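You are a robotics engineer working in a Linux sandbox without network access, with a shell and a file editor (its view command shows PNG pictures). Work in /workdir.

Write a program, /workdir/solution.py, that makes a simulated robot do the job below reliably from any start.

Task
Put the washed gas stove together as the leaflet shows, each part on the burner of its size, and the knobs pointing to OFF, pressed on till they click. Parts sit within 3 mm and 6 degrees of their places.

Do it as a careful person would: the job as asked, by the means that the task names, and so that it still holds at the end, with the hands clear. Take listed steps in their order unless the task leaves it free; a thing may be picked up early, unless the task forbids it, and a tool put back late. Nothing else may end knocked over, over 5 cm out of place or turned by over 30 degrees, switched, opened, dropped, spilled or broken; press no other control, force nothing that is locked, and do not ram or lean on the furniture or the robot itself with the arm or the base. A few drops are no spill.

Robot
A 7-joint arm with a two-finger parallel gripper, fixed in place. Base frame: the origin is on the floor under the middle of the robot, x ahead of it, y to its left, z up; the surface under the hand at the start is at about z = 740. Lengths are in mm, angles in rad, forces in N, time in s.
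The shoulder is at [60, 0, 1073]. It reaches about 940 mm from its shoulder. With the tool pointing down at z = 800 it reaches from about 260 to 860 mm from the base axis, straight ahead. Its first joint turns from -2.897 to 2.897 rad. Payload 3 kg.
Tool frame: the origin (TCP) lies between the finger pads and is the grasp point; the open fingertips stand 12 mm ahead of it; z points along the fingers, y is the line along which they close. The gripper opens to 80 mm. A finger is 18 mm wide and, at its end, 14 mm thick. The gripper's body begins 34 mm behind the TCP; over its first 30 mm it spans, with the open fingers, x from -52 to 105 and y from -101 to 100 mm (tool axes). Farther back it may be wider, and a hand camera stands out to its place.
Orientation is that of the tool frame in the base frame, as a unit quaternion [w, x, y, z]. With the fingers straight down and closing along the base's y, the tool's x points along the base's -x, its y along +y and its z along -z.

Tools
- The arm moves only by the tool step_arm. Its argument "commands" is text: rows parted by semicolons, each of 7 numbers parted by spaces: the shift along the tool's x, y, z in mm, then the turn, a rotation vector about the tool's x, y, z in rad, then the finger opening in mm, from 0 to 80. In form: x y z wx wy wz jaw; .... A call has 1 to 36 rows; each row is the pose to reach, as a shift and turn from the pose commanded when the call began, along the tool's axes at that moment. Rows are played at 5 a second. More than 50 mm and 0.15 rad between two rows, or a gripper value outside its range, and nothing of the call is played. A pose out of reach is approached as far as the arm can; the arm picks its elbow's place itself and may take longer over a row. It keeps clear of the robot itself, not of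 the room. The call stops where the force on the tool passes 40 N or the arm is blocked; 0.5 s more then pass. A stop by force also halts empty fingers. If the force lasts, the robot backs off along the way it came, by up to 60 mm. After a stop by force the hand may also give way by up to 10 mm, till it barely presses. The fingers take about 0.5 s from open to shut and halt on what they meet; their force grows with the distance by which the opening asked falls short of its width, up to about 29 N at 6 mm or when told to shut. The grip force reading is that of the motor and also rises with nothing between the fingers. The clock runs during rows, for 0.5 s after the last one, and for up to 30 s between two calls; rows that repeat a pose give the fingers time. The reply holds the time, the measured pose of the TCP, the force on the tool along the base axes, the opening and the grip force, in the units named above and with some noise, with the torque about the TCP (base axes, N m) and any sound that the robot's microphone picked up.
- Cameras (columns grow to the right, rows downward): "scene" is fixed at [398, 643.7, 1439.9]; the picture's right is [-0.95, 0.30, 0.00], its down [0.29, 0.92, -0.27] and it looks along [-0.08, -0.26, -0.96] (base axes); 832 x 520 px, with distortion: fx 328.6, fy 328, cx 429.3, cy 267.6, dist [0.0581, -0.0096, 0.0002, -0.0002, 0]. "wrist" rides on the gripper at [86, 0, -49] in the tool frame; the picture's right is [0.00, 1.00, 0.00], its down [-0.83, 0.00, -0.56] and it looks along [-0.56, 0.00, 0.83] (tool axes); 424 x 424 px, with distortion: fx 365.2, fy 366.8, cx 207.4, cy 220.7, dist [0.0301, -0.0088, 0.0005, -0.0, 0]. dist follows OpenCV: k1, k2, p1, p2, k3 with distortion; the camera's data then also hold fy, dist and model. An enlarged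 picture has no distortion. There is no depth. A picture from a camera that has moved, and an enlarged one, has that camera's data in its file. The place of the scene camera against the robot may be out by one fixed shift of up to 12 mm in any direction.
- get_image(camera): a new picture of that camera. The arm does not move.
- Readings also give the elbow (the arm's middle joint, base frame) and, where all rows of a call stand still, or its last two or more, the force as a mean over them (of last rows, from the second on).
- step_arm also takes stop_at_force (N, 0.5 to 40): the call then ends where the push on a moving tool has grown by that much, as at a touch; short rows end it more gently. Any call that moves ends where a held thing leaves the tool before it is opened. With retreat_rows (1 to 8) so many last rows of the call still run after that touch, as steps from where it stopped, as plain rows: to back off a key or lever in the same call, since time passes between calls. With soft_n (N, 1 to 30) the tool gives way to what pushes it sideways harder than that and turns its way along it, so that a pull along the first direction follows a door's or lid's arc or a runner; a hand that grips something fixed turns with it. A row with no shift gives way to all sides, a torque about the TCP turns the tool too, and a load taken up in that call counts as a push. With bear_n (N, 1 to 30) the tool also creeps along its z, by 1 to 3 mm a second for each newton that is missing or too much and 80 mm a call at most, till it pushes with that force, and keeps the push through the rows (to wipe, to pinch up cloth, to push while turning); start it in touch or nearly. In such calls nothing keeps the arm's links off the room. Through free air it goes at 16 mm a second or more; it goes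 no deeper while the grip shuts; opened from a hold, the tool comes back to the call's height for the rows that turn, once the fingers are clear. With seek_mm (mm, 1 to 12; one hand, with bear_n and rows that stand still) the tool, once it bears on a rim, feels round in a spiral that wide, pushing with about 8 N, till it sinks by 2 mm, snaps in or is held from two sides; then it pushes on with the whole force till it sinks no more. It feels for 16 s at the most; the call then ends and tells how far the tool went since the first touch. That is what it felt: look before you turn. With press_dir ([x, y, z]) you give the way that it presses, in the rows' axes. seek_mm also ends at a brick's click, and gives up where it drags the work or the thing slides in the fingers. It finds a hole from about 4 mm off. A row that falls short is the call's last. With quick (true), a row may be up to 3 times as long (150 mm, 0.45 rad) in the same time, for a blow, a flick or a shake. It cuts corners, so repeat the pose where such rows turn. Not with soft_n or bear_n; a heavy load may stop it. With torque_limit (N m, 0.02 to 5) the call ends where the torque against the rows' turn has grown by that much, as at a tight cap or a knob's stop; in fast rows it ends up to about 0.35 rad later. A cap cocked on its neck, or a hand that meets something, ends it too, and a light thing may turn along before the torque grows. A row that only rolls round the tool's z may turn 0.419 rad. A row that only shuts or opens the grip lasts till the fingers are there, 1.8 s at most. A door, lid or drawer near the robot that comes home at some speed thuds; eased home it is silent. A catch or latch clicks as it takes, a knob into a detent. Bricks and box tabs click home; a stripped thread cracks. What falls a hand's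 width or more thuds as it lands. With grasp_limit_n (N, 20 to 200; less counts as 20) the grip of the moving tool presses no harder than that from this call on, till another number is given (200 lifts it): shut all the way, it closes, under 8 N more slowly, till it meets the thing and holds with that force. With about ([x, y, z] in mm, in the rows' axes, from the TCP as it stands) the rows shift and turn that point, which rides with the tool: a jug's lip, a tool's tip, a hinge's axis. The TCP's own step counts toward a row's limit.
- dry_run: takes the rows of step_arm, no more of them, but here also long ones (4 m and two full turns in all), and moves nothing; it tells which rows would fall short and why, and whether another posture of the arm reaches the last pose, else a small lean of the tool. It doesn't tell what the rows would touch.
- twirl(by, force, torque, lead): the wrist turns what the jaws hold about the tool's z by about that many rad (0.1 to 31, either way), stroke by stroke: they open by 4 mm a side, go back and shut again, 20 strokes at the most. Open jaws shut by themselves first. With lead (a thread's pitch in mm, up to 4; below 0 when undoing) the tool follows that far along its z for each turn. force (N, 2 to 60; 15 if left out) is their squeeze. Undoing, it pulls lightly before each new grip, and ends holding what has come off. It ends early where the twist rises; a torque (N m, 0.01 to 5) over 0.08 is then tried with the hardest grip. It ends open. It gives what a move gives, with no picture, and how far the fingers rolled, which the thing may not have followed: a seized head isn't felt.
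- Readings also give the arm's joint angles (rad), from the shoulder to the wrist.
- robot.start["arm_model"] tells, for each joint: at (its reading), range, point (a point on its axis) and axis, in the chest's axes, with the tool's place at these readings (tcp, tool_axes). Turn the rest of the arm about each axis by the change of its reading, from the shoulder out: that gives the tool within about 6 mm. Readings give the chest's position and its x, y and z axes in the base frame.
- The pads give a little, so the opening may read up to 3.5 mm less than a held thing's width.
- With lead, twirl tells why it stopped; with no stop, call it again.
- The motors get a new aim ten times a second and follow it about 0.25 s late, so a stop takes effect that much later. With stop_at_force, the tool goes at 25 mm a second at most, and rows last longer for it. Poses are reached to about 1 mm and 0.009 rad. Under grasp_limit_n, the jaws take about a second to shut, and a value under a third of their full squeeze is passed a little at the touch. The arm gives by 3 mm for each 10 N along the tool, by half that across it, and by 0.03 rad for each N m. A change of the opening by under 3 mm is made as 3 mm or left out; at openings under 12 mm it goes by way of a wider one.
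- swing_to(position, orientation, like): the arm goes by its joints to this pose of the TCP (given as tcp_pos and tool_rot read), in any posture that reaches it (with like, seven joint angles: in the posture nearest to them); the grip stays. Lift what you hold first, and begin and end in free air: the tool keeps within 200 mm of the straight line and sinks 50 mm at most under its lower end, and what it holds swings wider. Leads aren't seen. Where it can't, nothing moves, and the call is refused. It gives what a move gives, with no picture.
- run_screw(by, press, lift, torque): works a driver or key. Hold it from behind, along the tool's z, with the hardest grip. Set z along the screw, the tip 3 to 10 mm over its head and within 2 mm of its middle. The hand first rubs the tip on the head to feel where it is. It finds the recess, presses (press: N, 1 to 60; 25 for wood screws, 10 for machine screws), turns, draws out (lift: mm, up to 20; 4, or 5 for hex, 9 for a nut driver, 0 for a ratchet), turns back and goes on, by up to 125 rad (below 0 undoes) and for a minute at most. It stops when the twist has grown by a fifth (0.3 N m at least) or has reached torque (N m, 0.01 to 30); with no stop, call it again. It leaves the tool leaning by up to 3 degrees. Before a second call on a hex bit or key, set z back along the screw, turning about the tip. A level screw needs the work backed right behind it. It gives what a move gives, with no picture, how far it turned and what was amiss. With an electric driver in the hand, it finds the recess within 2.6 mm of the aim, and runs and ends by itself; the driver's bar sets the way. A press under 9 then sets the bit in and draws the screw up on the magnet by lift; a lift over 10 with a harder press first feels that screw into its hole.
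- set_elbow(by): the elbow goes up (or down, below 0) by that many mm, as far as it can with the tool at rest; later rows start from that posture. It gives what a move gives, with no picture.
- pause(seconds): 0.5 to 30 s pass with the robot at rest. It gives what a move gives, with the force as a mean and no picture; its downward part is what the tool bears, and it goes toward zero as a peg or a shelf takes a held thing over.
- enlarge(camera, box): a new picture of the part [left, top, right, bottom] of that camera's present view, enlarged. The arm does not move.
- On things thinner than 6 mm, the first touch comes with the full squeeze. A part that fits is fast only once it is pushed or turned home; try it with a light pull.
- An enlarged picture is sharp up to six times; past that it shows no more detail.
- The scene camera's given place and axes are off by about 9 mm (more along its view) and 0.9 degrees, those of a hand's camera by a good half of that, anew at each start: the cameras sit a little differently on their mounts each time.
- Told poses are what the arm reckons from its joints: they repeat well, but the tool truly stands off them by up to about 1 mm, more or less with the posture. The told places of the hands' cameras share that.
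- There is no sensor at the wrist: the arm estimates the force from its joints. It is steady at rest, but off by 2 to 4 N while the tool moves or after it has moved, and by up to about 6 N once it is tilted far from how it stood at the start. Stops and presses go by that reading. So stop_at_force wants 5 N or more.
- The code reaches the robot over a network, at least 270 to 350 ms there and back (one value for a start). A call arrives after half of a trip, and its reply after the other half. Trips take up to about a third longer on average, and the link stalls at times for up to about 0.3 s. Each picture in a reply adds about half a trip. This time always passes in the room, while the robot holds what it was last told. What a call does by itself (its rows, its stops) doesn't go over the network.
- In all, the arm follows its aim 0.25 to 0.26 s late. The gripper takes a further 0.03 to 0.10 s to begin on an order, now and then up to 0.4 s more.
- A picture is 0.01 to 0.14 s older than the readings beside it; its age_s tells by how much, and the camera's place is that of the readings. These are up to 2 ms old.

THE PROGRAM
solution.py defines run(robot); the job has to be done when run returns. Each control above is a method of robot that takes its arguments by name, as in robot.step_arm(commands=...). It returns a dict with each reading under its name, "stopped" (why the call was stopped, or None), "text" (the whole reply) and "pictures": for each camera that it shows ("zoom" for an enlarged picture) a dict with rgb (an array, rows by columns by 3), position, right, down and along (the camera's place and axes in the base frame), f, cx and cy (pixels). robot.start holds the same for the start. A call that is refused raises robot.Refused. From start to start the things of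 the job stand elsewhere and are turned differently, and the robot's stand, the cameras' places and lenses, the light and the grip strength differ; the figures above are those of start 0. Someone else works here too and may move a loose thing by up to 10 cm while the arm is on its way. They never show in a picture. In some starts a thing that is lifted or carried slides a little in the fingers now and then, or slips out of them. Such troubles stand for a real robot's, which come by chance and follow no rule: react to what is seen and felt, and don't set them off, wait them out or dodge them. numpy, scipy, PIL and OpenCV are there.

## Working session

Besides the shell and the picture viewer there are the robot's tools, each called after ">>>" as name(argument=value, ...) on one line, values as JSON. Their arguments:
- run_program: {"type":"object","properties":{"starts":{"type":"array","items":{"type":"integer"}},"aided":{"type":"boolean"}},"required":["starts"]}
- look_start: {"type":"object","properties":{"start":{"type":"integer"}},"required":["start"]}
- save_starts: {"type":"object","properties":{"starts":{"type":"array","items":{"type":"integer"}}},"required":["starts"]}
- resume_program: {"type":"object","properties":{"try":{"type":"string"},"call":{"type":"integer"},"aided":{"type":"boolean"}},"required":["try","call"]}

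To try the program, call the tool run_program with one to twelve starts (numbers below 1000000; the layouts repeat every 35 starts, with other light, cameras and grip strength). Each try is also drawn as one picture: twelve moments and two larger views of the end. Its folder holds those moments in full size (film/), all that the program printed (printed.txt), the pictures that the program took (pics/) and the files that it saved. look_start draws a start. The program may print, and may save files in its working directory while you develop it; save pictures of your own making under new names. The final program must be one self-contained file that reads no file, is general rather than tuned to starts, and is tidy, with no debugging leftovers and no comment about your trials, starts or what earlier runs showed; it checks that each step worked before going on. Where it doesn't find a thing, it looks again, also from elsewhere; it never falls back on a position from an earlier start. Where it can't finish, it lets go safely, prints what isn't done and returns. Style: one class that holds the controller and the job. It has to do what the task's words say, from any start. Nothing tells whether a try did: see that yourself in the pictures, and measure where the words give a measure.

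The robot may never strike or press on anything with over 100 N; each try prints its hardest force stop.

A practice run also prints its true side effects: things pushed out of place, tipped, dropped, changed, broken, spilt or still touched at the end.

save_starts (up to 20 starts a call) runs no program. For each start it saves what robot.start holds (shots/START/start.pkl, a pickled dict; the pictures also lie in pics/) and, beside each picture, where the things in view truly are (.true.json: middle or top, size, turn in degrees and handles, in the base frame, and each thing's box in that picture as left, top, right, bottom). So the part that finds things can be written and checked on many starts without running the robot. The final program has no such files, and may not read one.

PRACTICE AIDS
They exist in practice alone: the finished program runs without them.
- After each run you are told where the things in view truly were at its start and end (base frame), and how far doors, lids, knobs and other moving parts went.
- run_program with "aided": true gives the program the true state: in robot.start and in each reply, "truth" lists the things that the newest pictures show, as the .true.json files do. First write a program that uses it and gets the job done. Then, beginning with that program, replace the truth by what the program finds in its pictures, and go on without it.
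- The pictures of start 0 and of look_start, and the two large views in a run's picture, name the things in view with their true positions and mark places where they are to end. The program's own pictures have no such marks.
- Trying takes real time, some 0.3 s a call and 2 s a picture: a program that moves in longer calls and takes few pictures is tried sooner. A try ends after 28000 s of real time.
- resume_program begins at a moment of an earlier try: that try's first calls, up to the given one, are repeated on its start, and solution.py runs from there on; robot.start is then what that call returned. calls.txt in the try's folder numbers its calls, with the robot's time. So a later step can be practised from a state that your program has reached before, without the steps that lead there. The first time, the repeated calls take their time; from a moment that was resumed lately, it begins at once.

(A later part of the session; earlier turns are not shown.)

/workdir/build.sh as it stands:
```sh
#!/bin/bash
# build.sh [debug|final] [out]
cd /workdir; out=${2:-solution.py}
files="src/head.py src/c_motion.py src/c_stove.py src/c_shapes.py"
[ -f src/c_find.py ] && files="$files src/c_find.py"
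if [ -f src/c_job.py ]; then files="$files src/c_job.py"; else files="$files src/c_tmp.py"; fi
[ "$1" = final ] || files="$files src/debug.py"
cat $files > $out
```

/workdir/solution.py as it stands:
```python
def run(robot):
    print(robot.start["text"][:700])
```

>>> resume_program(try="033_start119", call=239)

```text
start 119: the program ran to its end; ended at 645 s after 0 calls; force stops 1, the hardest at 40 N; side effects: cook knob0 is still touched; picture: runs/035_start119/film.png
truly, at the start (base frame, mm): gas stove middle [470.0, 80.0, 782.0], turned -90.0 degrees; large drip dish middle [530.0, -457.0, 754.0], turned -90.0 degrees; large burner crown middle [595.0, 480.0, 758.0], turned -90.0 degrees; large burner cap middle [500.0, -335.0, 755.0], turned -90.0 degrees; pan support middle [380.0, 610.0, 775.0], turned -90.0 degrees; small drip dish middle [375.0, -457.0, 754.0], turned -90.0 degrees; small burner crown middle [315.0, 493.0, 758.0], turned -39.0 degrees; small burner cap middle [570.0, -250.0, 755.0], turned -90.0 degrees; pan support middle [465.0, 445.0, 775.0], turned -75.0 degrees; medium drip dish middle [369.0, -311.0, 754.0], turned -1.0 degrees; medium burner crown middle [337.0, 405.0, 758.0], turned -90.0 degrees; medium burner cap middle [490.0, -240.0, 755.0], turned -90.0 degrees; pan support middle [550.0, 610.0, 775.0], turned -60.0 degrees; stove knob middle [590.0, 395.0, 761.0], turned -90.0 degrees; stove knob middle [684.0, -372.0, 758.0], turned -16.0 degrees; stove knob middle [682.0, -268.0, 758.0], turned 144.0 degrees
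truly, at the end (base frame, mm): gas stove middle [470.0, 80.0, 782.0], turned -90.0 degrees; large drip dish middle [496.0, 251.0, 812.0], turned -117.0 degrees; large burner crown middle [496.0, 250.0, 826.0], turned -106.0 degrees; large burner cap middle [495.0, 250.0, 837.0], turned 0.0 degrees; pan support middle [497.0, 250.0, 833.0], turned 1.0 degrees; small drip dish middle [497.0, 81.0, 812.0], turned -164.0 degrees; small burner crown middle [496.0, 80.0, 826.0], turned -99.0 degrees; small burner cap middle [496.0, 81.0, 837.0], turned -90.0 degrees; pan support middle [496.0, 81.0, 833.0], turned -90.0 degrees; medium drip dish middle [497.0, -89.0, 812.0], turned -21.0 degrees; medium burner crown middle [497.0, -90.0, 826.0], turned -180.0 degrees; medium burner cap middle [497.0, -91.0, 837.0], turned -75.0 degrees; pan support middle [496.0, -89.0, 833.0], turned 1.0 degrees; stove knob middle [589.0, 395.0, 761.0], turned -90.0 degrees; stove knob middle [684.0, -372.0, 758.0], turned -16.0 degrees; stove knob middle [682.0, -268.0, 758.0], turned 144.0 degrees
t: 644.4
tcp_pos: [589.4, 396.3, 763.3]
tool_rot: [0.061, 0.714, -0.695, 0.064]
ft_force: [1.0, -1.0, -1.3]
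mean force: [0.56, -1.27, 1.31]
moment: [-0.07, 0.35, 0.09]
width: 35.2
gripper_force: 44.3
joint angles: [0.641, 0.836, 0.031, 1.621, -0.234, 0.803, -0.761]
elbow: [291.0, 174.7, 1223.0]
joints allow a turn about the tool's z of: [3.316, -3.142]
chest position: [-0.2, -0.1, 1072.9]
chest axes: [[1.0, 0.0, 0.0], [0.0, 1.0, 0.0], [0.0, 0.0, 1.0]]
stops so far: 1, the hardest at 40 N
stopped in row 1: the force on the tool passed its limit at 40 N (the readings are from after the stop); the commanded pose is now the measured one
```

```bash
cd /workdir; ./build.sh final; cmp solution.py tmp/final_v2.py && echo same; grep -n "#" solution.py | cut -c1-150
```

```text
same
33:# Room kept round things, how far under the top of the boards the fingertips may go, and the cost of it.
42:# How a knob can lie other than upright: its tilt, the direction of that, and its turn about its own axis.
116:    # ------------------------------------------------------------------ moving
135:            # The robot keeps its own commanded pose; this copy is drawn gently to the readings.
225:    # ------------------------------------------------------------------ reach and clearance
339:    # ------------------------------------------------------------------ the camera
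401:    # ------------------------------------------------------------------ the stove
519:    # ------------------------------------------------------------------ shapes of the parts
605:    # ------------------------------------------------------------------ fitting shapes to pictures
657:            # The ground round brass is mostly colder, that round a black part mostly lighter.
699:        # The hole of a dish tells its size and the line on a knob its direction, so these count more.
706:    # ------------------------------------------------------------------ finding the parts
972:    # ------------------------------------------------------------------ choosing grips
980:        # Each hold: yaws, the pinched point, the roll, the level of the fingertips, the width, a cost.
1072:    # ------------------------------------------------------------------ taking and putting
1364:    # ------------------------------------------------------------------ the job
```

>>> run_program(starts=[120,121,122,123,124,125,126,127,128,129,130,131])

```text
start 120: the program ran to its end; ended at 799 s after 313 calls; force stops 0; side effects: none; picture: runs/036_start120/film.png
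truly, at the start (base frame, mm): gas stove middle [470.0, 80.0, 782.0], turned -90.0 degrees; large drip dish middle [530.0, -457.0, 754.0], turned -90.0 degrees; large burner crown middle [595.0, 474.0, 758.0], turned -92.0 degrees; large burner cap middle [500.0, -335.0, 755.0], turned -90.0 degrees; pan support middle [384.0, 611.0, 775.0], turned -92.0 degrees; small drip dish middle [375.0, -457.0, 754.0], turned -90.0 degrees; small burner crown middle [336.0, 492.0, 758.0], turned -92.0 degrees; small burner cap middle [570.0, -250.0, 755.0], turned -90.0 degrees; pan support middle [464.0, 443.0, 775.0], turned -77.0 degrees; medium drip dish middle [344.0, -304.0, 754.0], turned -81.0 degrees; medium burner crown middle [335.0, 407.0, 758.0], turned -92.0 degrees; medium burner cap middle [490.0, -240.0, 755.0], turned -90.0 degrees; pan support middle [554.0, 606.0, 775.0], turned -62.0 degrees; stove knob middle [623.0, 411.0, 761.0], turned -94.0 degrees; stove knob middle [682.0, -224.0, 758.0], turned -90.0 degrees; stove knob middle [719.0, -443.0, 753.0], turned 144.0 degrees
truly, at the end (base frame, mm): gas stove middle [470.0, 80.0, 782.0], turned -90.0 degrees; large drip dish middle [497.0, 250.0, 812.0], turned -42.0 degrees; large burner crown middle [496.0, 249.0, 826.0], turned -93.0 degrees; large burner cap middle [496.0, 250.0, 837.0], turned 0.0 degrees; pan support middle [496.0, 250.0, 833.0], turned 180.0 degrees; small drip dish middle [496.0, 80.0, 812.0], turned -165.0 degrees; small burner crown middle [496.0, 79.0, 826.0], turned -31.0 degrees; small burner cap middle [496.0, 80.0, 837.0], turned -90.0 degrees; pan support middle [495.0, -90.0, 833.0], turned -90.0 degrees; medium drip dish middle [497.0, -90.0, 812.0], turned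 -115.0 degrees; medium burner crown middle [496.0, -91.0, 826.0], turned 178.0 degrees; medium burner cap middle [496.0, -90.0, 837.0], turned -75.0 degrees; pan support middle [496.0, 80.0, 833.0], turned 1.0 degrees; stove knob middle [366.0, 80.0, 823.0], turned -90.0 degrees; stove knob middle [366.0, 250.0, 823.0], turned -90.0 degrees; stove knob middle [366.0, -90.0, 823.0], turned -90.0 degrees
The stove is put together.

start 121: the program ran to its end; ended at 778 s after 305 calls; force stops 0; side effects: none; picture: runs/036_start121/film.png
truly, at the start (base frame, mm): gas stove middle [452.0, 283.0, 782.0], turned -45.0 degrees; large drip dish middle [875.0, -54.0, 754.0], turned -45.0 degrees; large burner crown middle [258.0, 654.0, 758.0], turned -45.0 degrees; large burner cap middle [767.0, 11.0, 755.0], turned -45.0 degrees; pan support middle [14.0, 594.0, 775.0], turned -45.0 degrees; small drip dish middle [765.0, -164.0, 754.0], turned -45.0 degrees; small burner crown middle [67.0, 477.0, 758.0], turned -45.0 degrees; small burner cap middle [757.0, 120.0, 755.0], turned -45.0 degrees; pan support middle [191.0, 537.0, 775.0], turned -30.0 degrees; medium drip dish middle [623.0, -85.0, 754.0], turned 140.0 degrees; medium burner crown middle [105.0, 391.0, 758.0], turned 15.0 degrees; medium burner cap middle [682.0, 58.0, 755.0], turned 46.0 degrees; pan support middle [134.0, 714.0, 775.0], turned -15.0 degrees; stove knob middle [352.0, 607.0, 761.0], turned 166.0 degrees; stove knob middle [824.0, 161.0, 761.0], turned 57.0 degrees; stove knob middle [817.0, 74.0, 761.0], turned -60.0 degrees
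truly, at the end (base frame, mm): gas stove middle [452.0, 283.0, 782.0], turned -45.0 degrees; large drip dish middle [351.0, 422.0, 812.0], turned -160.0 degrees; large burner crown middle [350.0, 421.0, 826.0], turned -90.0 degrees; large burner cap middle [351.0, 422.0, 837.0], turned 12.0 degrees; pan support middle [471.0, 301.0, 833.0], turned -135.0 degrees; small drip dish middle [471.0, 301.0, 812.0], turned -126.0 degrees; small burner crown middle [470.0, 301.0, 826.0], turned -136.0 degrees; small burner cap middle [471.0, 301.0, 837.0], turned -44.0 degrees; pan support middle [591.0, 181.0, 833.0], turned -135.0 degrees; medium drip dish middle [592.0, 181.0, 812.0], turned 102.0 degrees; medium burner crown middle [591.0, 180.0, 826.0], turned -19.0 degrees; medium burner cap middle [591.0, 181.0, 837.0], turned 16.0 degrees; pan support middle [350.0, 422.0, 833.0], turned 46.0 degrees; stove knob middle [379.0, 209.0, 823.0], turned -45.0 degrees; stove knob middle [259.0, 330.0, 823.0], turned -45.0 degrees; stove knob middle [499.0, 89.0, 823.0], turned -45.0 degrees
The stove is put together.

start 122: the program ran to its end; ended at 869 s after 325 calls; force stops 0; side effects: none; picture: runs/036_start122/film.png
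truly, at the start (base frame, mm): gas stove middle [417.0, 318.0, 782.0], turned -45.0 degrees; large drip dish middle [839.0, -19.0, 754.0], turned -45.0 degrees; large burner crown middle [223.0, 689.0, 758.0], turned -45.0 degrees; large burner cap middle [732.0, 46.0, 755.0], turned -45.0 degrees; pan support middle [-21.0, 629.0, 775.0], turned -45.0 degrees; small drip dish middle [730.0, -129.0, 754.0], turned -45.0 degrees; small burner crown middle [32.0, 513.0, 758.0], turned -45.0 degrees; small burner cap middle [701.0, 163.0, 755.0], turned 91.0 degrees; pan support middle [156.0, 573.0, 775.0], turned -30.0 degrees; medium drip dish middle [590.0, -36.0, 754.0], turned 155.0 degrees; medium burner crown middle [93.0, 454.0, 758.0], turned -45.0 degrees; medium burner cap middle [639.0, 95.0, 755.0], turned 52.0 degrees; pan support middle [99.0, 750.0, 775.0], turned -15.0 degrees; stove knob middle [279.0, 626.0, 761.0], turned -45.0 degrees; stove knob middle [863.0, 106.0, 761.0], turned -25.0 degrees; stove knob middle [820.0, 166.0, 761.0], turned -80.0 degrees
truly, at the end (base frame, mm): gas stove middle [417.0, 318.0, 782.0], turned -45.0 degrees; large drip dish middle [316.0, 456.0, 812.0], turned -159.0 degrees; large burner crown middle [315.0, 457.0, 826.0], turned -90.0 degrees; large burner cap middle [315.0, 456.0, 837.0], turned 15.0 degrees; pan support middle [316.0, 457.0, 833.0], turned 46.0 degrees; small drip dish middle [436.0, 337.0, 812.0], turned -126.0 degrees; small burner crown middle [436.0, 337.0, 826.0], turned -135.0 degrees; small burner cap middle [436.0, 336.0, 837.0], turned 90.0 degrees; pan support middle [556.0, 216.0, 833.0], turned -135.0 degrees; medium drip dish middle [557.0, 217.0, 812.0], turned 132.0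 degrees; medium burner crown middle [556.0, 217.0, 826.0], turned -120.0 degrees; medium burner cap middle [557.0, 217.0, 837.0], turned 22.0 degrees; pan support middle [436.0, 337.0, 833.0], turned 45.0 degrees; stove knob middle [464.0, 124.0, 823.0], turned -45.0 degrees; stove knob middle [344.0, 245.0, 823.0], turned -45.0 degrees; stove knob middle [223.0, 365.0, 823.0], turned -45.0 degrees
The stove is put together.

start 123: the program ran to its end; ended at 888 s after 346 calls; force stops 0; side effects: none; picture: runs/036_start123/film.png
truly, at the start (base frame, mm): gas stove middle [536.0, 293.0, 782.0], turned -45.0 degrees; large drip dish middle [945.0, -54.0, 754.0], turned -45.0 degrees; large burner crown middle [329.0, 654.0, 758.0], turned -45.0 degrees; large burner cap middle [838.0, 11.0, 755.0], turned -45.0 degrees; pan support middle [85.0, 594.0, 775.0], turned -45.0 degrees; small drip dish middle [836.0, -164.0, 754.0], turned -45.0 degrees; small burner crown middle [138.0, 477.0, 758.0], turned -45.0 degrees; small burner cap middle [827.0, 120.0, 755.0], turned -45.0 degrees; pan support middle [262.0, 537.0, 775.0], turned -30.0 degrees; medium drip dish middle [696.0, -74.0, 754.0], turned 106.0 degrees; medium burner crown middle [187.0, 385.0, 758.0], turned 135.0 degrees; medium burner cap middle [764.0, 71.0, 755.0], turned -45.0 degrees; pan support middle [205.0, 714.0, 775.0], turned -15.0 degrees; stove knob middle [385.0, 590.0, 761.0], turned -45.0 degrees; stove knob middle [909.0, 196.0, 758.0], turned -55.0 degrees; stove knob middle [887.0, 74.0, 761.0], turned -60.0 degrees
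truly, at the end (base frame, mm): gas stove middle [536.0, 293.0, 782.0], turned -45.0 degrees; large drip dish middle [434.0, 431.0, 812.0], turned -53.0 degrees; large burner crown middle [434.0, 430.0, 826.0], turned -60.0 degrees; large burner cap middle [434.0, 430.0, 837.0], turned 60.0 degrees; pan support middle [434.0, 431.0, 833.0], turned -134.0 degrees; small drip dish middle [555.0, 311.0, 812.0], turned 52.0 degrees; small burner crown middle [555.0, 311.0, 826.0], turned -90.0 degrees; small burner cap middle [555.0, 311.0, 837.0], turned -74.0 degrees; pan support middle [555.0, 311.0, 833.0], turned -45.0 degrees; medium drip dish middle [677.0, 192.0, 812.0], turned 66.0 degrees; medium burner crown middle [676.0, 192.0, 826.0], turned 151.0 degrees; medium burner cap middle [676.0, 192.0, 837.0], turned -90.0 degrees; pan support middle [676.0, 192.0, 833.0], turned -134.0 degrees; stove knob middle [584.0, 99.0, 823.0], turned -44.0 degrees; stove knob middle [342.0, 338.0, 823.0], turned -45.0 degrees; stove knob middle [463.0, 218.0, 823.0], turned -45.0 degrees
The stove is put together.

start 124: the program ran to its end; ended at 862 s after 335 calls; force stops 0; side effects: none; picture: runs/036_start124/film.png
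truly, at the start (base frame, mm): gas stove middle [417.0, 389.0, 782.0], turned -45.0 degrees; large drip dish middle [839.0, 52.0, 754.0], turned -45.0 degrees; large burner crown middle [223.0, 760.0, 758.0], turned -45.0 degrees; large burner cap middle [706.0, 100.0, 755.0], turned 144.0 degrees; pan support middle [-21.0, 700.0, 775.0], turned -45.0 degrees; small drip dish middle [689.0, -84.0, 754.0], turned 134.0 degrees; small burner crown middle [12.0, 540.0, 754.0], turned -69.0 degrees; small burner cap middle [721.0, 226.0, 755.0], turned -45.0 degrees; pan support middle [156.0, 643.0, 775.0], turned -30.0 degrees; medium drip dish middle [573.0, 33.0, 754.0], turned 1.0 degrees; medium burner crown middle [93.0, 525.0, 758.0], turned -45.0 degrees; medium burner cap middle [658.0, 177.0, 755.0], turned -45.0 degrees; pan support middle [99.0, 820.0, 775.0], turned -15.0 degrees; stove knob middle [303.0, 723.0, 761.0], turned 47.0 degrees; stove knob middle [776.0, 281.0, 761.0], turned -158.0 degrees; stove knob middle [690.0, 372.0, 753.0], turned -128.0 degrees
truly, at the end (base frame, mm): gas stove middle [417.0, 389.0, 782.0], turned -45.0 degrees; large drip dish middle [316.0, 527.0, 812.0], turned -159.0 degrees; large burner crown middle [315.0, 528.0, 826.0], turned -105.0 degrees; large burner cap middle [316.0, 528.0, 837.0], turned 100.0 degrees; pan support middle [436.0, 407.0, 833.0], turned -135.0 degrees; small drip dish middle [436.0, 408.0, 812.0], turned 45.0 degrees; small burner crown middle [436.0, 408.0, 826.0], turned -123.0 degrees; small burner cap middle [436.0, 408.0, 837.0], turned -75.0 degrees; pan support middle [556.0, 287.0, 833.0], turned -135.0 degrees; medium drip dish middle [556.0, 287.0, 812.0], turned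 -54.0 degrees; medium burner crown middle [556.0, 287.0, 826.0], turned -150.0 degrees; medium burner cap middle [556.0, 287.0, 837.0], turned -45.0 degrees; pan support middle [316.0, 528.0, 833.0], turned 45.0 degrees; stove knob middle [464.0, 195.0, 823.0], turned -45.0 degrees; stove knob middle [344.0, 315.0, 823.0], turned -45.0 degrees; stove knob middle [223.0, 436.0, 823.0], turned -45.0 degrees
The stove is put together.

start 125: the program ran to its end; ended at 822 s after 322 calls; force stops 0; side effects: none; picture: runs/036_start125/film.png
truly, at the start (base frame, mm): gas stove middle [417.0, 318.0, 782.0], turned -45.0 degrees; large drip dish middle [839.0, -19.0, 754.0], turned -45.0 degrees; large burner crown middle [223.0, 689.0, 758.0], turned -45.0 degrees; large burner cap middle [732.0, 46.0, 755.0], turned -45.0 degrees; pan support middle [-21.0, 629.0, 775.0], turned -45.0 degrees; small drip dish middle [718.0, -158.0, 754.0], turned -39.0 degrees; small burner crown middle [32.0, 513.0, 758.0], turned -45.0 degrees; small burner cap middle [721.0, 156.0, 755.0], turned -45.0 degrees; pan support middle [156.0, 573.0, 775.0], turned -30.0 degrees; medium drip dish middle [612.0, -18.0, 754.0], turned -45.0 degrees; medium burner crown middle [93.0, 454.0, 758.0], turned -45.0 degrees; medium burner cap middle [658.0, 106.0, 755.0], turned -45.0 degrees; pan support middle [99.0, 750.0, 775.0], turned -15.0 degrees; stove knob middle [298.0, 624.0, 761.0], turned 37.0 degrees; stove knob middle [902.0, 84.0, 761.0], turned -36.0 degrees; stove knob middle [805.0, 164.0, 761.0], turned -15.0 degrees
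truly, at the end (base frame, mm): gas stove middle [417.0, 318.0, 782.0], turned -45.0 degrees; large drip dish middle [316.0, 456.0, 812.0], turned -129.0 degrees; large burner crown middle [315.0, 457.0, 826.0], turned -90.0 degrees; large burner cap middle [315.0, 457.0, 837.0], turned 15.0 degrees; pan support middle [436.0, 337.0, 833.0], turned -135.0 degrees; small drip dish middle [436.0, 337.0, 812.0], turned 24.0 degrees; small burner crown middle [436.0, 336.0, 826.0], turned -6.0 degrees; small burner cap middle [436.0, 337.0, 837.0], turned -90.0 degrees; pan support middle [556.0, 216.0, 833.0], turned -135.0 degrees; medium drip dish middle [557.0, 217.0, 812.0], turned -55.0 degrees; medium burner crown middle [556.0, 216.0, 826.0], turned -120.0 degrees; medium burner cap middle [557.0, 216.0, 837.0], turned -45.0 degrees; pan support middle [315.0, 457.0, 833.0], turned 45.0 degrees; stove knob middle [464.0, 124.0, 823.0], turned -45.0 degrees; stove knob middle [223.0, 365.0, 823.0], turned -45.0 degrees; stove knob middle [344.0, 245.0, 823.0], turned -45.0 degrees
The stove is put together.

start 126: the program ran to its end; ended at 853 s after 336 calls; force stops 0; side effects: none; picture: runs/036_start126/film.png
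truly, at the start (base frame, mm): gas stove middle [401.0, 371.0, 782.0], turned -45.0 degrees; large drip dish middle [839.0, 52.0, 754.0], turned -45.0 degrees; large burner crown middle [223.0, 760.0, 758.0], turned -45.0 degrees; large burner cap middle [732.0, 117.0, 755.0], turned -45.0 degrees; pan support middle [-21.0, 700.0, 775.0], turned -45.0 degrees; small drip dish middle [730.0, -58.0, 754.0], turned -45.0 degrees; small burner crown middle [19.0, 558.0, 758.0], turned -72.0 degrees; small burner cap middle [721.0, 226.0, 755.0], turned -45.0 degrees; pan support middle [156.0, 643.0, 775.0], turned -30.0 degrees; medium drip dish middle [612.0, 53.0, 754.0], turned -45.0 degrees; medium burner crown middle [93.0, 525.0, 758.0], turned -45.0 degrees; medium burner cap middle [658.0, 177.0, 755.0], turned -45.0 degrees; pan support middle [99.0, 820.0, 775.0], turned -15.0 degrees; stove knob middle [311.0, 700.0, 761.0], turned -48.0 degrees; stove knob middle [891.0, 143.0, 761.0], turned 6.0 degrees; stove knob middle [784.0, 319.0, 759.0], turned -55.0 degrees
truly, at the end (base frame, mm): gas stove middle [401.0, 371.0, 782.0], turned -45.0 degrees; large drip dish middle [301.0, 512.0, 812.0], turned 53.0 degrees; large burner crown middle [300.0, 510.0, 826.0], turned -105.0 degrees; large burner cap middle [301.0, 511.0, 837.0], turned -75.0 degrees; pan support middle [300.0, 510.0, 833.0], turned -135.0 degrees; small drip dish middle [419.0, 389.0, 812.0], turned 59.0 degrees; small burner crown middle [420.0, 389.0, 826.0], turned -103.0 degrees; small burner cap middle [420.0, 389.0, 837.0], turned -91.0 degrees; pan support middle [539.0, 269.0, 833.0], turned -136.0 degrees; medium drip dish middle [539.0, 268.0, 812.0], turned -27.0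 degrees; medium burner crown middle [539.0, 268.0, 826.0], turned -90.0 degrees; medium burner cap middle [540.0, 269.0, 837.0], turned -45.0 degrees; pan support middle [420.0, 389.0, 833.0], turned 45.0 degrees; stove knob middle [446.0, 177.0, 823.0], turned -45.0 degrees; stove knob middle [327.0, 298.0, 823.0], turned -46.0 degrees; stove knob middle [208.0, 419.0, 823.0], turned -46.0 degrees
The stove is put together.

start 127: the program ran to its end; ended at 945 s after 363 calls; force stops 0; side effects: none; picture: runs/036_start127/film.png
truly, at the start (base frame, mm): gas stove middle [470.0, -170.0, 782.0], turned -90.0 degrees; large drip dish middle [536.0, -710.0, 754.0], turned -89.0 degrees; large burner crown middle [595.0, 230.0, 758.0], turned -90.0 degrees; large burner cap middle [504.0, -588.0, 755.0], turned -89.0 degrees; pan support middle [380.0, 360.0, 775.0], turned -90.0 degrees; small drip dish middle [381.0, -712.0, 754.0], turned -89.0 degrees; small burner crown middle [335.0, 240.0, 758.0], turned -90.0 degrees; small burner cap middle [574.0, -503.0, 755.0], turned -89.0 degrees; pan support middle [465.0, 195.0, 775.0], turned -75.0 degrees; medium drip dish middle [327.0, -537.0, 754.0], turned -57.0 degrees; medium burner crown middle [337.0, 155.0, 758.0], turned -90.0 degrees; medium burner cap middle [493.0, -493.0, 755.0], turned -89.0 degrees; pan support middle [550.0, 360.0, 775.0], turned -60.0 degrees; stove knob middle [590.0, 145.0, 761.0], turned -90.0 degrees; stove knob middle [656.0, -625.0, 761.0], turned 88.0 degrees; stove knob middle [666.0, -505.0, 761.0], turned -144.0 degrees
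truly, at the end (base frame, mm): gas stove middle [470.0, -170.0, 782.0], turned -90.0 degrees; large drip dish middle [495.0, 0.0, 812.0], turned 156.0 degrees; large burner crown middle [496.0, 0.0, 826.0], turned -105.0 degrees; large burner cap middle [495.0, 0.0, 837.0], turned 2.0 degrees; pan support middle [496.0, -171.0, 833.0], turned 180.0 degrees; small drip dish middle [496.0, -170.0, 812.0], turned 0.0 degrees; small burner crown middle [496.0, -170.0, 826.0], turned -177.0 degrees; small burner cap middle [497.0, -170.0, 837.0], turned -74.0 degrees; pan support middle [496.0, -340.0, 833.0], turned 180.0 degrees; medium drip dish middle [497.0, -340.0, 812.0], turned -108.0 degrees; medium burner crown middle [496.0, -340.0, 826.0], turned -180.0 degrees; medium burner cap middle [496.0, -340.0, 837.0], turned -74.0 degrees; pan support middle [495.0, 0.0, 833.0], turned -90.0 degrees; stove knob middle [366.0, -340.0, 823.0], turned -90.0 degrees; stove knob middle [366.0, -170.0, 823.0], turned -90.0 degrees; stove knob middle [366.0, 0.0, 823.0], turned -90.0 degrees
The stove is put together.

start 128: the program ran to its end; ended at 952 s after 368 calls; force stops 0; side effects: none; picture: runs/036_start128/film.png
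truly, at the start (base frame, mm): gas stove middle [417.0, 318.0, 782.0], turned -45.0 degrees; large drip dish middle [839.0, -19.0, 754.0], turned -45.0 degrees; large burner crown middle [223.0, 689.0, 758.0], turned -45.0 degrees; large burner cap middle [715.0, 38.0, 755.0], turned -45.0 degrees; pan support middle [-21.0, 629.0, 775.0], turned -45.0 degrees; small drip dish middle [704.0, -160.0, 754.0], turned -30.0 degrees; small burner crown middle [32.0, 513.0, 758.0], turned -45.0 degrees; small burner cap middle [740.0, 128.0, 755.0], turned 50.0 degrees; pan support middle [155.0, 573.0, 775.0], turned -30.0 degrees; medium drip dish middle [612.0, -18.0, 754.0], turned -45.0 degrees; medium burner crown middle [93.0, 454.0, 758.0], turned -45.0 degrees; medium burner cap middle [667.0, 99.0, 755.0], turned 50.0 degrees; pan support middle [99.0, 750.0, 775.0], turned -15.0 degrees; stove knob middle [279.0, 626.0, 761.0], turned -45.0 degrees; stove knob middle [804.0, 155.0, 761.0], turned 165.0 degrees; stove knob middle [771.0, 217.0, 761.0], turned -168.0 degrees
truly, at the end (base frame, mm): gas stove middle [417.0, 318.0, 782.0], turned -45.0 degrees; large drip dish middle [315.0, 457.0, 812.0], turned -78.0 degrees; large burner crown middle [315.0, 457.0, 826.0], turned -46.0 degrees; large burner cap middle [316.0, 457.0, 837.0], turned 16.0 degrees; pan support middle [555.0, 216.0, 833.0], turned -135.0 degrees; small drip dish middle [436.0, 337.0, 812.0], turned -116.0 degrees; small burner crown middle [435.0, 336.0, 826.0], turned -1.0 degrees; small burner cap middle [436.0, 336.0, 837.0], turned 51.0 degrees; pan support middle [316.0, 456.0, 833.0], turned -45.0 degrees; medium drip dish middle [556.0, 217.0, 812.0], turned -56.0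 degrees; medium burner crown middle [555.0, 216.0, 826.0], turned -121.0 degrees; medium burner cap middle [555.0, 216.0, 837.0], turned 5.0 degrees; pan support middle [436.0, 336.0, 833.0], turned 45.0 degrees; stove knob middle [223.0, 365.0, 823.0], turned -45.0 degrees; stove knob middle [464.0, 124.0, 823.0], turned -45.0 degrees; stove knob middle [343.0, 245.0, 823.0], turned -45.0 degrees
The stove is put together.

start 129: the program ran to its end; ended at 924 s after 347 calls; force stops 0; side effects: none; picture: runs/036_start129/film.png
truly, at the start (base frame, mm): gas stove middle [470.0, -70.0, 782.0], turned -90.0 degrees; large drip dish middle [530.0, -607.0, 754.0], turned -90.0 degrees; large burner crown middle [595.0, 330.0, 758.0], turned -90.0 degrees; large burner cap middle [500.0, -485.0, 755.0], turned -90.0 degrees; pan support middle [380.0, 460.0, 775.0], turned -90.0 degrees; small drip dish middle [375.0, -607.0, 754.0], turned -90.0 degrees; small burner crown middle [335.0, 340.0, 758.0], turned -90.0 degrees; small burner cap middle [570.0, -400.0, 755.0], turned -90.0 degrees; pan support middle [465.0, 295.0, 775.0], turned -75.0 degrees; medium drip dish middle [338.0, -426.0, 754.0], turned 151.0 degrees; medium burner crown middle [317.0, 267.0, 758.0], turned 127.0 degrees; medium burner cap middle [490.0, -390.0, 755.0], turned -90.0 degrees; pan support middle [550.0, 460.0, 775.0], turned -60.0 degrees; stove knob middle [616.0, 255.0, 761.0], turned 60.0 degrees; stove knob middle [662.0, -471.0, 761.0], turned -122.0 degrees; stove knob middle [656.0, -532.0, 761.0], turned -22.0 degrees
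truly, at the end (base frame, mm): gas stove middle [470.0, -70.0, 782.0], turned -90.0 degrees; large drip dish middle [497.0, 100.0, 812.0], turned -87.0 degrees; large burner crown middle [496.0, 100.0, 826.0], turned -78.0 degrees; large burner cap middle [495.0, 100.0, 837.0], turned 179.0 degrees; pan support middle [496.0, -70.0, 833.0], turned 180.0 degrees; small drip dish middle [497.0, -69.0, 812.0], turned 174.0 degrees; small burner crown middle [496.0, -69.0, 826.0], turned 135.0 degrees; small burner cap middle [496.0, -70.0, 837.0], turned -90.0 degrees; pan support middle [497.0, -240.0, 833.0], turned -90.0 degrees; medium drip dish middle [497.0, -240.0, 812.0], turned 108.0 degrees; medium burner crown middle [497.0, -240.0, 826.0], turned 38.0 degrees; medium burner cap middle [497.0, -240.0, 837.0], turned -90.0 degrees; pan support middle [496.0, 101.0, 833.0], turned 0.0 degrees; stove knob middle [366.0, -240.0, 823.0], turned -90.0 degrees; stove knob middle [366.0, 100.0, 823.0], turned -90.0 degrees; stove knob middle [366.0, -70.0, 823.0], turned -90.0 degrees
The stove is put together.

start 130: the program ran to its end; ended at 843 s after 324 calls; force stops 0; side effects: none; picture: runs/036_start130/film.png
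truly, at the start (base frame, mm): gas stove middle [439.0, 336.0, 782.0], turned -45.0 degrees; large drip dish middle [875.0, 16.0, 754.0], turned -45.0 degrees; large burner crown middle [250.0, 708.0, 758.0], turned -47.0 degrees; large burner cap middle [767.0, 81.0, 755.0], turned -45.0 degrees; pan support middle [4.0, 658.0, 775.0], turned -47.0 degrees; small drip dish middle [765.0, -93.0, 754.0], turned -45.0 degrees; small burner crown middle [52.0, 540.0, 758.0], turned -47.0 degrees; small burner cap middle [757.0, 191.0, 755.0], turned -45.0 degrees; pan support middle [178.0, 595.0, 775.0], turned -32.0 degrees; medium drip dish middle [622.0, 17.0, 754.0], turned -121.0 degrees; medium burner crown middle [111.0, 478.0, 758.0], turned -47.0 degrees; medium burner cap middle [693.0, 142.0, 755.0], turned -45.0 degrees; pan support middle [129.0, 774.0, 775.0], turned -17.0 degrees; stove knob middle [304.0, 643.0, 761.0], turned -47.0 degrees; stove knob middle [907.0, 114.0, 761.0], turned 46.0 degrees; stove knob middle [821.0, 169.0, 761.0], turned 83.0 degrees
truly, at the end (base frame, mm): gas stove middle [439.0, 336.0, 782.0], turned -45.0 degrees; large drip dish middle [336.0, 475.0, 812.0], turned 127.0 degrees; large burner crown middle [336.0, 474.0, 826.0], turned -47.0 degrees; large burner cap middle [336.0, 475.0, 837.0], turned -75.0 degrees; pan support middle [458.0, 354.0, 833.0], turned 46.0 degrees; small drip dish middle [457.0, 355.0, 812.0], turned -126.0 degrees; small burner crown middle [458.0, 355.0, 826.0], turned -92.0 degrees; small burner cap middle [457.0, 356.0, 837.0], turned -90.0 degrees; pan support middle [579.0, 236.0, 833.0], turned -135.0 degrees; medium drip dish middle [579.0, 236.0, 812.0], turned -129.0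 degrees; medium burner crown middle [578.0, 236.0, 826.0], turned -107.0 degrees; medium burner cap middle [578.0, 235.0, 837.0], turned -74.0 degrees; pan support middle [336.0, 475.0, 833.0], turned -44.0 degrees; stove knob middle [245.0, 382.0, 823.0], turned -45.0 degrees; stove knob middle [487.0, 143.0, 823.0], turned -44.0 degrees; stove knob middle [366.0, 262.0, 823.0], turned -44.0 degrees
The stove is put together.

start 131: the program ran to its end; ended at 849 s after 330 calls; force stops 0; side effects: none; picture: runs/036_start131/film.png
truly, at the start (base frame, mm): gas stove middle [417.0, 389.0, 782.0], turned -45.0 degrees; large drip dish middle [839.0, 52.0, 754.0], turned -45.0 degrees; large burner crown middle [223.0, 760.0, 758.0], turned -45.0 degrees; large burner cap middle [732.0, 117.0, 755.0], turned -45.0 degrees; pan support middle [-21.0, 700.0, 775.0], turned -45.0 degrees; small drip dish middle [730.0, -58.0, 754.0], turned -45.0 degrees; small burner crown middle [32.0, 583.0, 758.0], turned -45.0 degrees; small burner cap middle [702.0, 238.0, 755.0], turned -156.0 degrees; pan support middle [156.0, 643.0, 775.0], turned -30.0 degrees; medium drip dish middle [612.0, 53.0, 754.0], turned -45.0 degrees; medium burner crown middle [93.0, 525.0, 758.0], turned -45.0 degrees; medium burner cap middle [658.0, 177.0, 755.0], turned -45.0 degrees; pan support middle [99.0, 820.0, 775.0], turned -15.0 degrees; stove knob middle [279.0, 697.0, 761.0], turned -45.0 degrees; stove knob middle [810.0, 266.0, 761.0], turned -92.0 degrees; stove knob middle [727.0, 357.0, 753.0], turned 160.0 degrees
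truly, at the end (base frame, mm): gas stove middle [417.0, 389.0, 782.0], turned -45.0 degrees; large drip dish middle [316.0, 528.0, 812.0], turned -130.0 degrees; large burner crown middle [315.0, 528.0, 826.0], turned -103.0 degrees; large burner cap middle [314.0, 528.0, 837.0], turned -75.0 degrees; pan support middle [436.0, 408.0, 833.0], turned -135.0 degrees; small drip dish middle [437.0, 407.0, 812.0], turned -135.0 degrees; small burner crown middle [436.0, 408.0, 826.0], turned 0.0 degrees; small burner cap middle [436.0, 409.0, 837.0], turned 159.0 degrees; pan support middle [556.0, 287.0, 833.0], turned -135.0 degrees; medium drip dish middle [556.0, 288.0, 812.0], turned -58.0 degrees; medium burner crown middle [556.0, 287.0, 826.0], turned -150.0 degrees; medium burner cap middle [556.0, 287.0, 837.0], turned -90.0 degrees; pan support middle [317.0, 527.0, 833.0], turned 45.0 degrees; stove knob middle [464.0, 195.0, 823.0], turned -45.0 degrees; stove knob middle [344.0, 315.0, 823.0], turned -45.0 degrees; stove knob middle [223.0, 436.0, 823.0], turned -45.0 degrees
The stove is put together.
```

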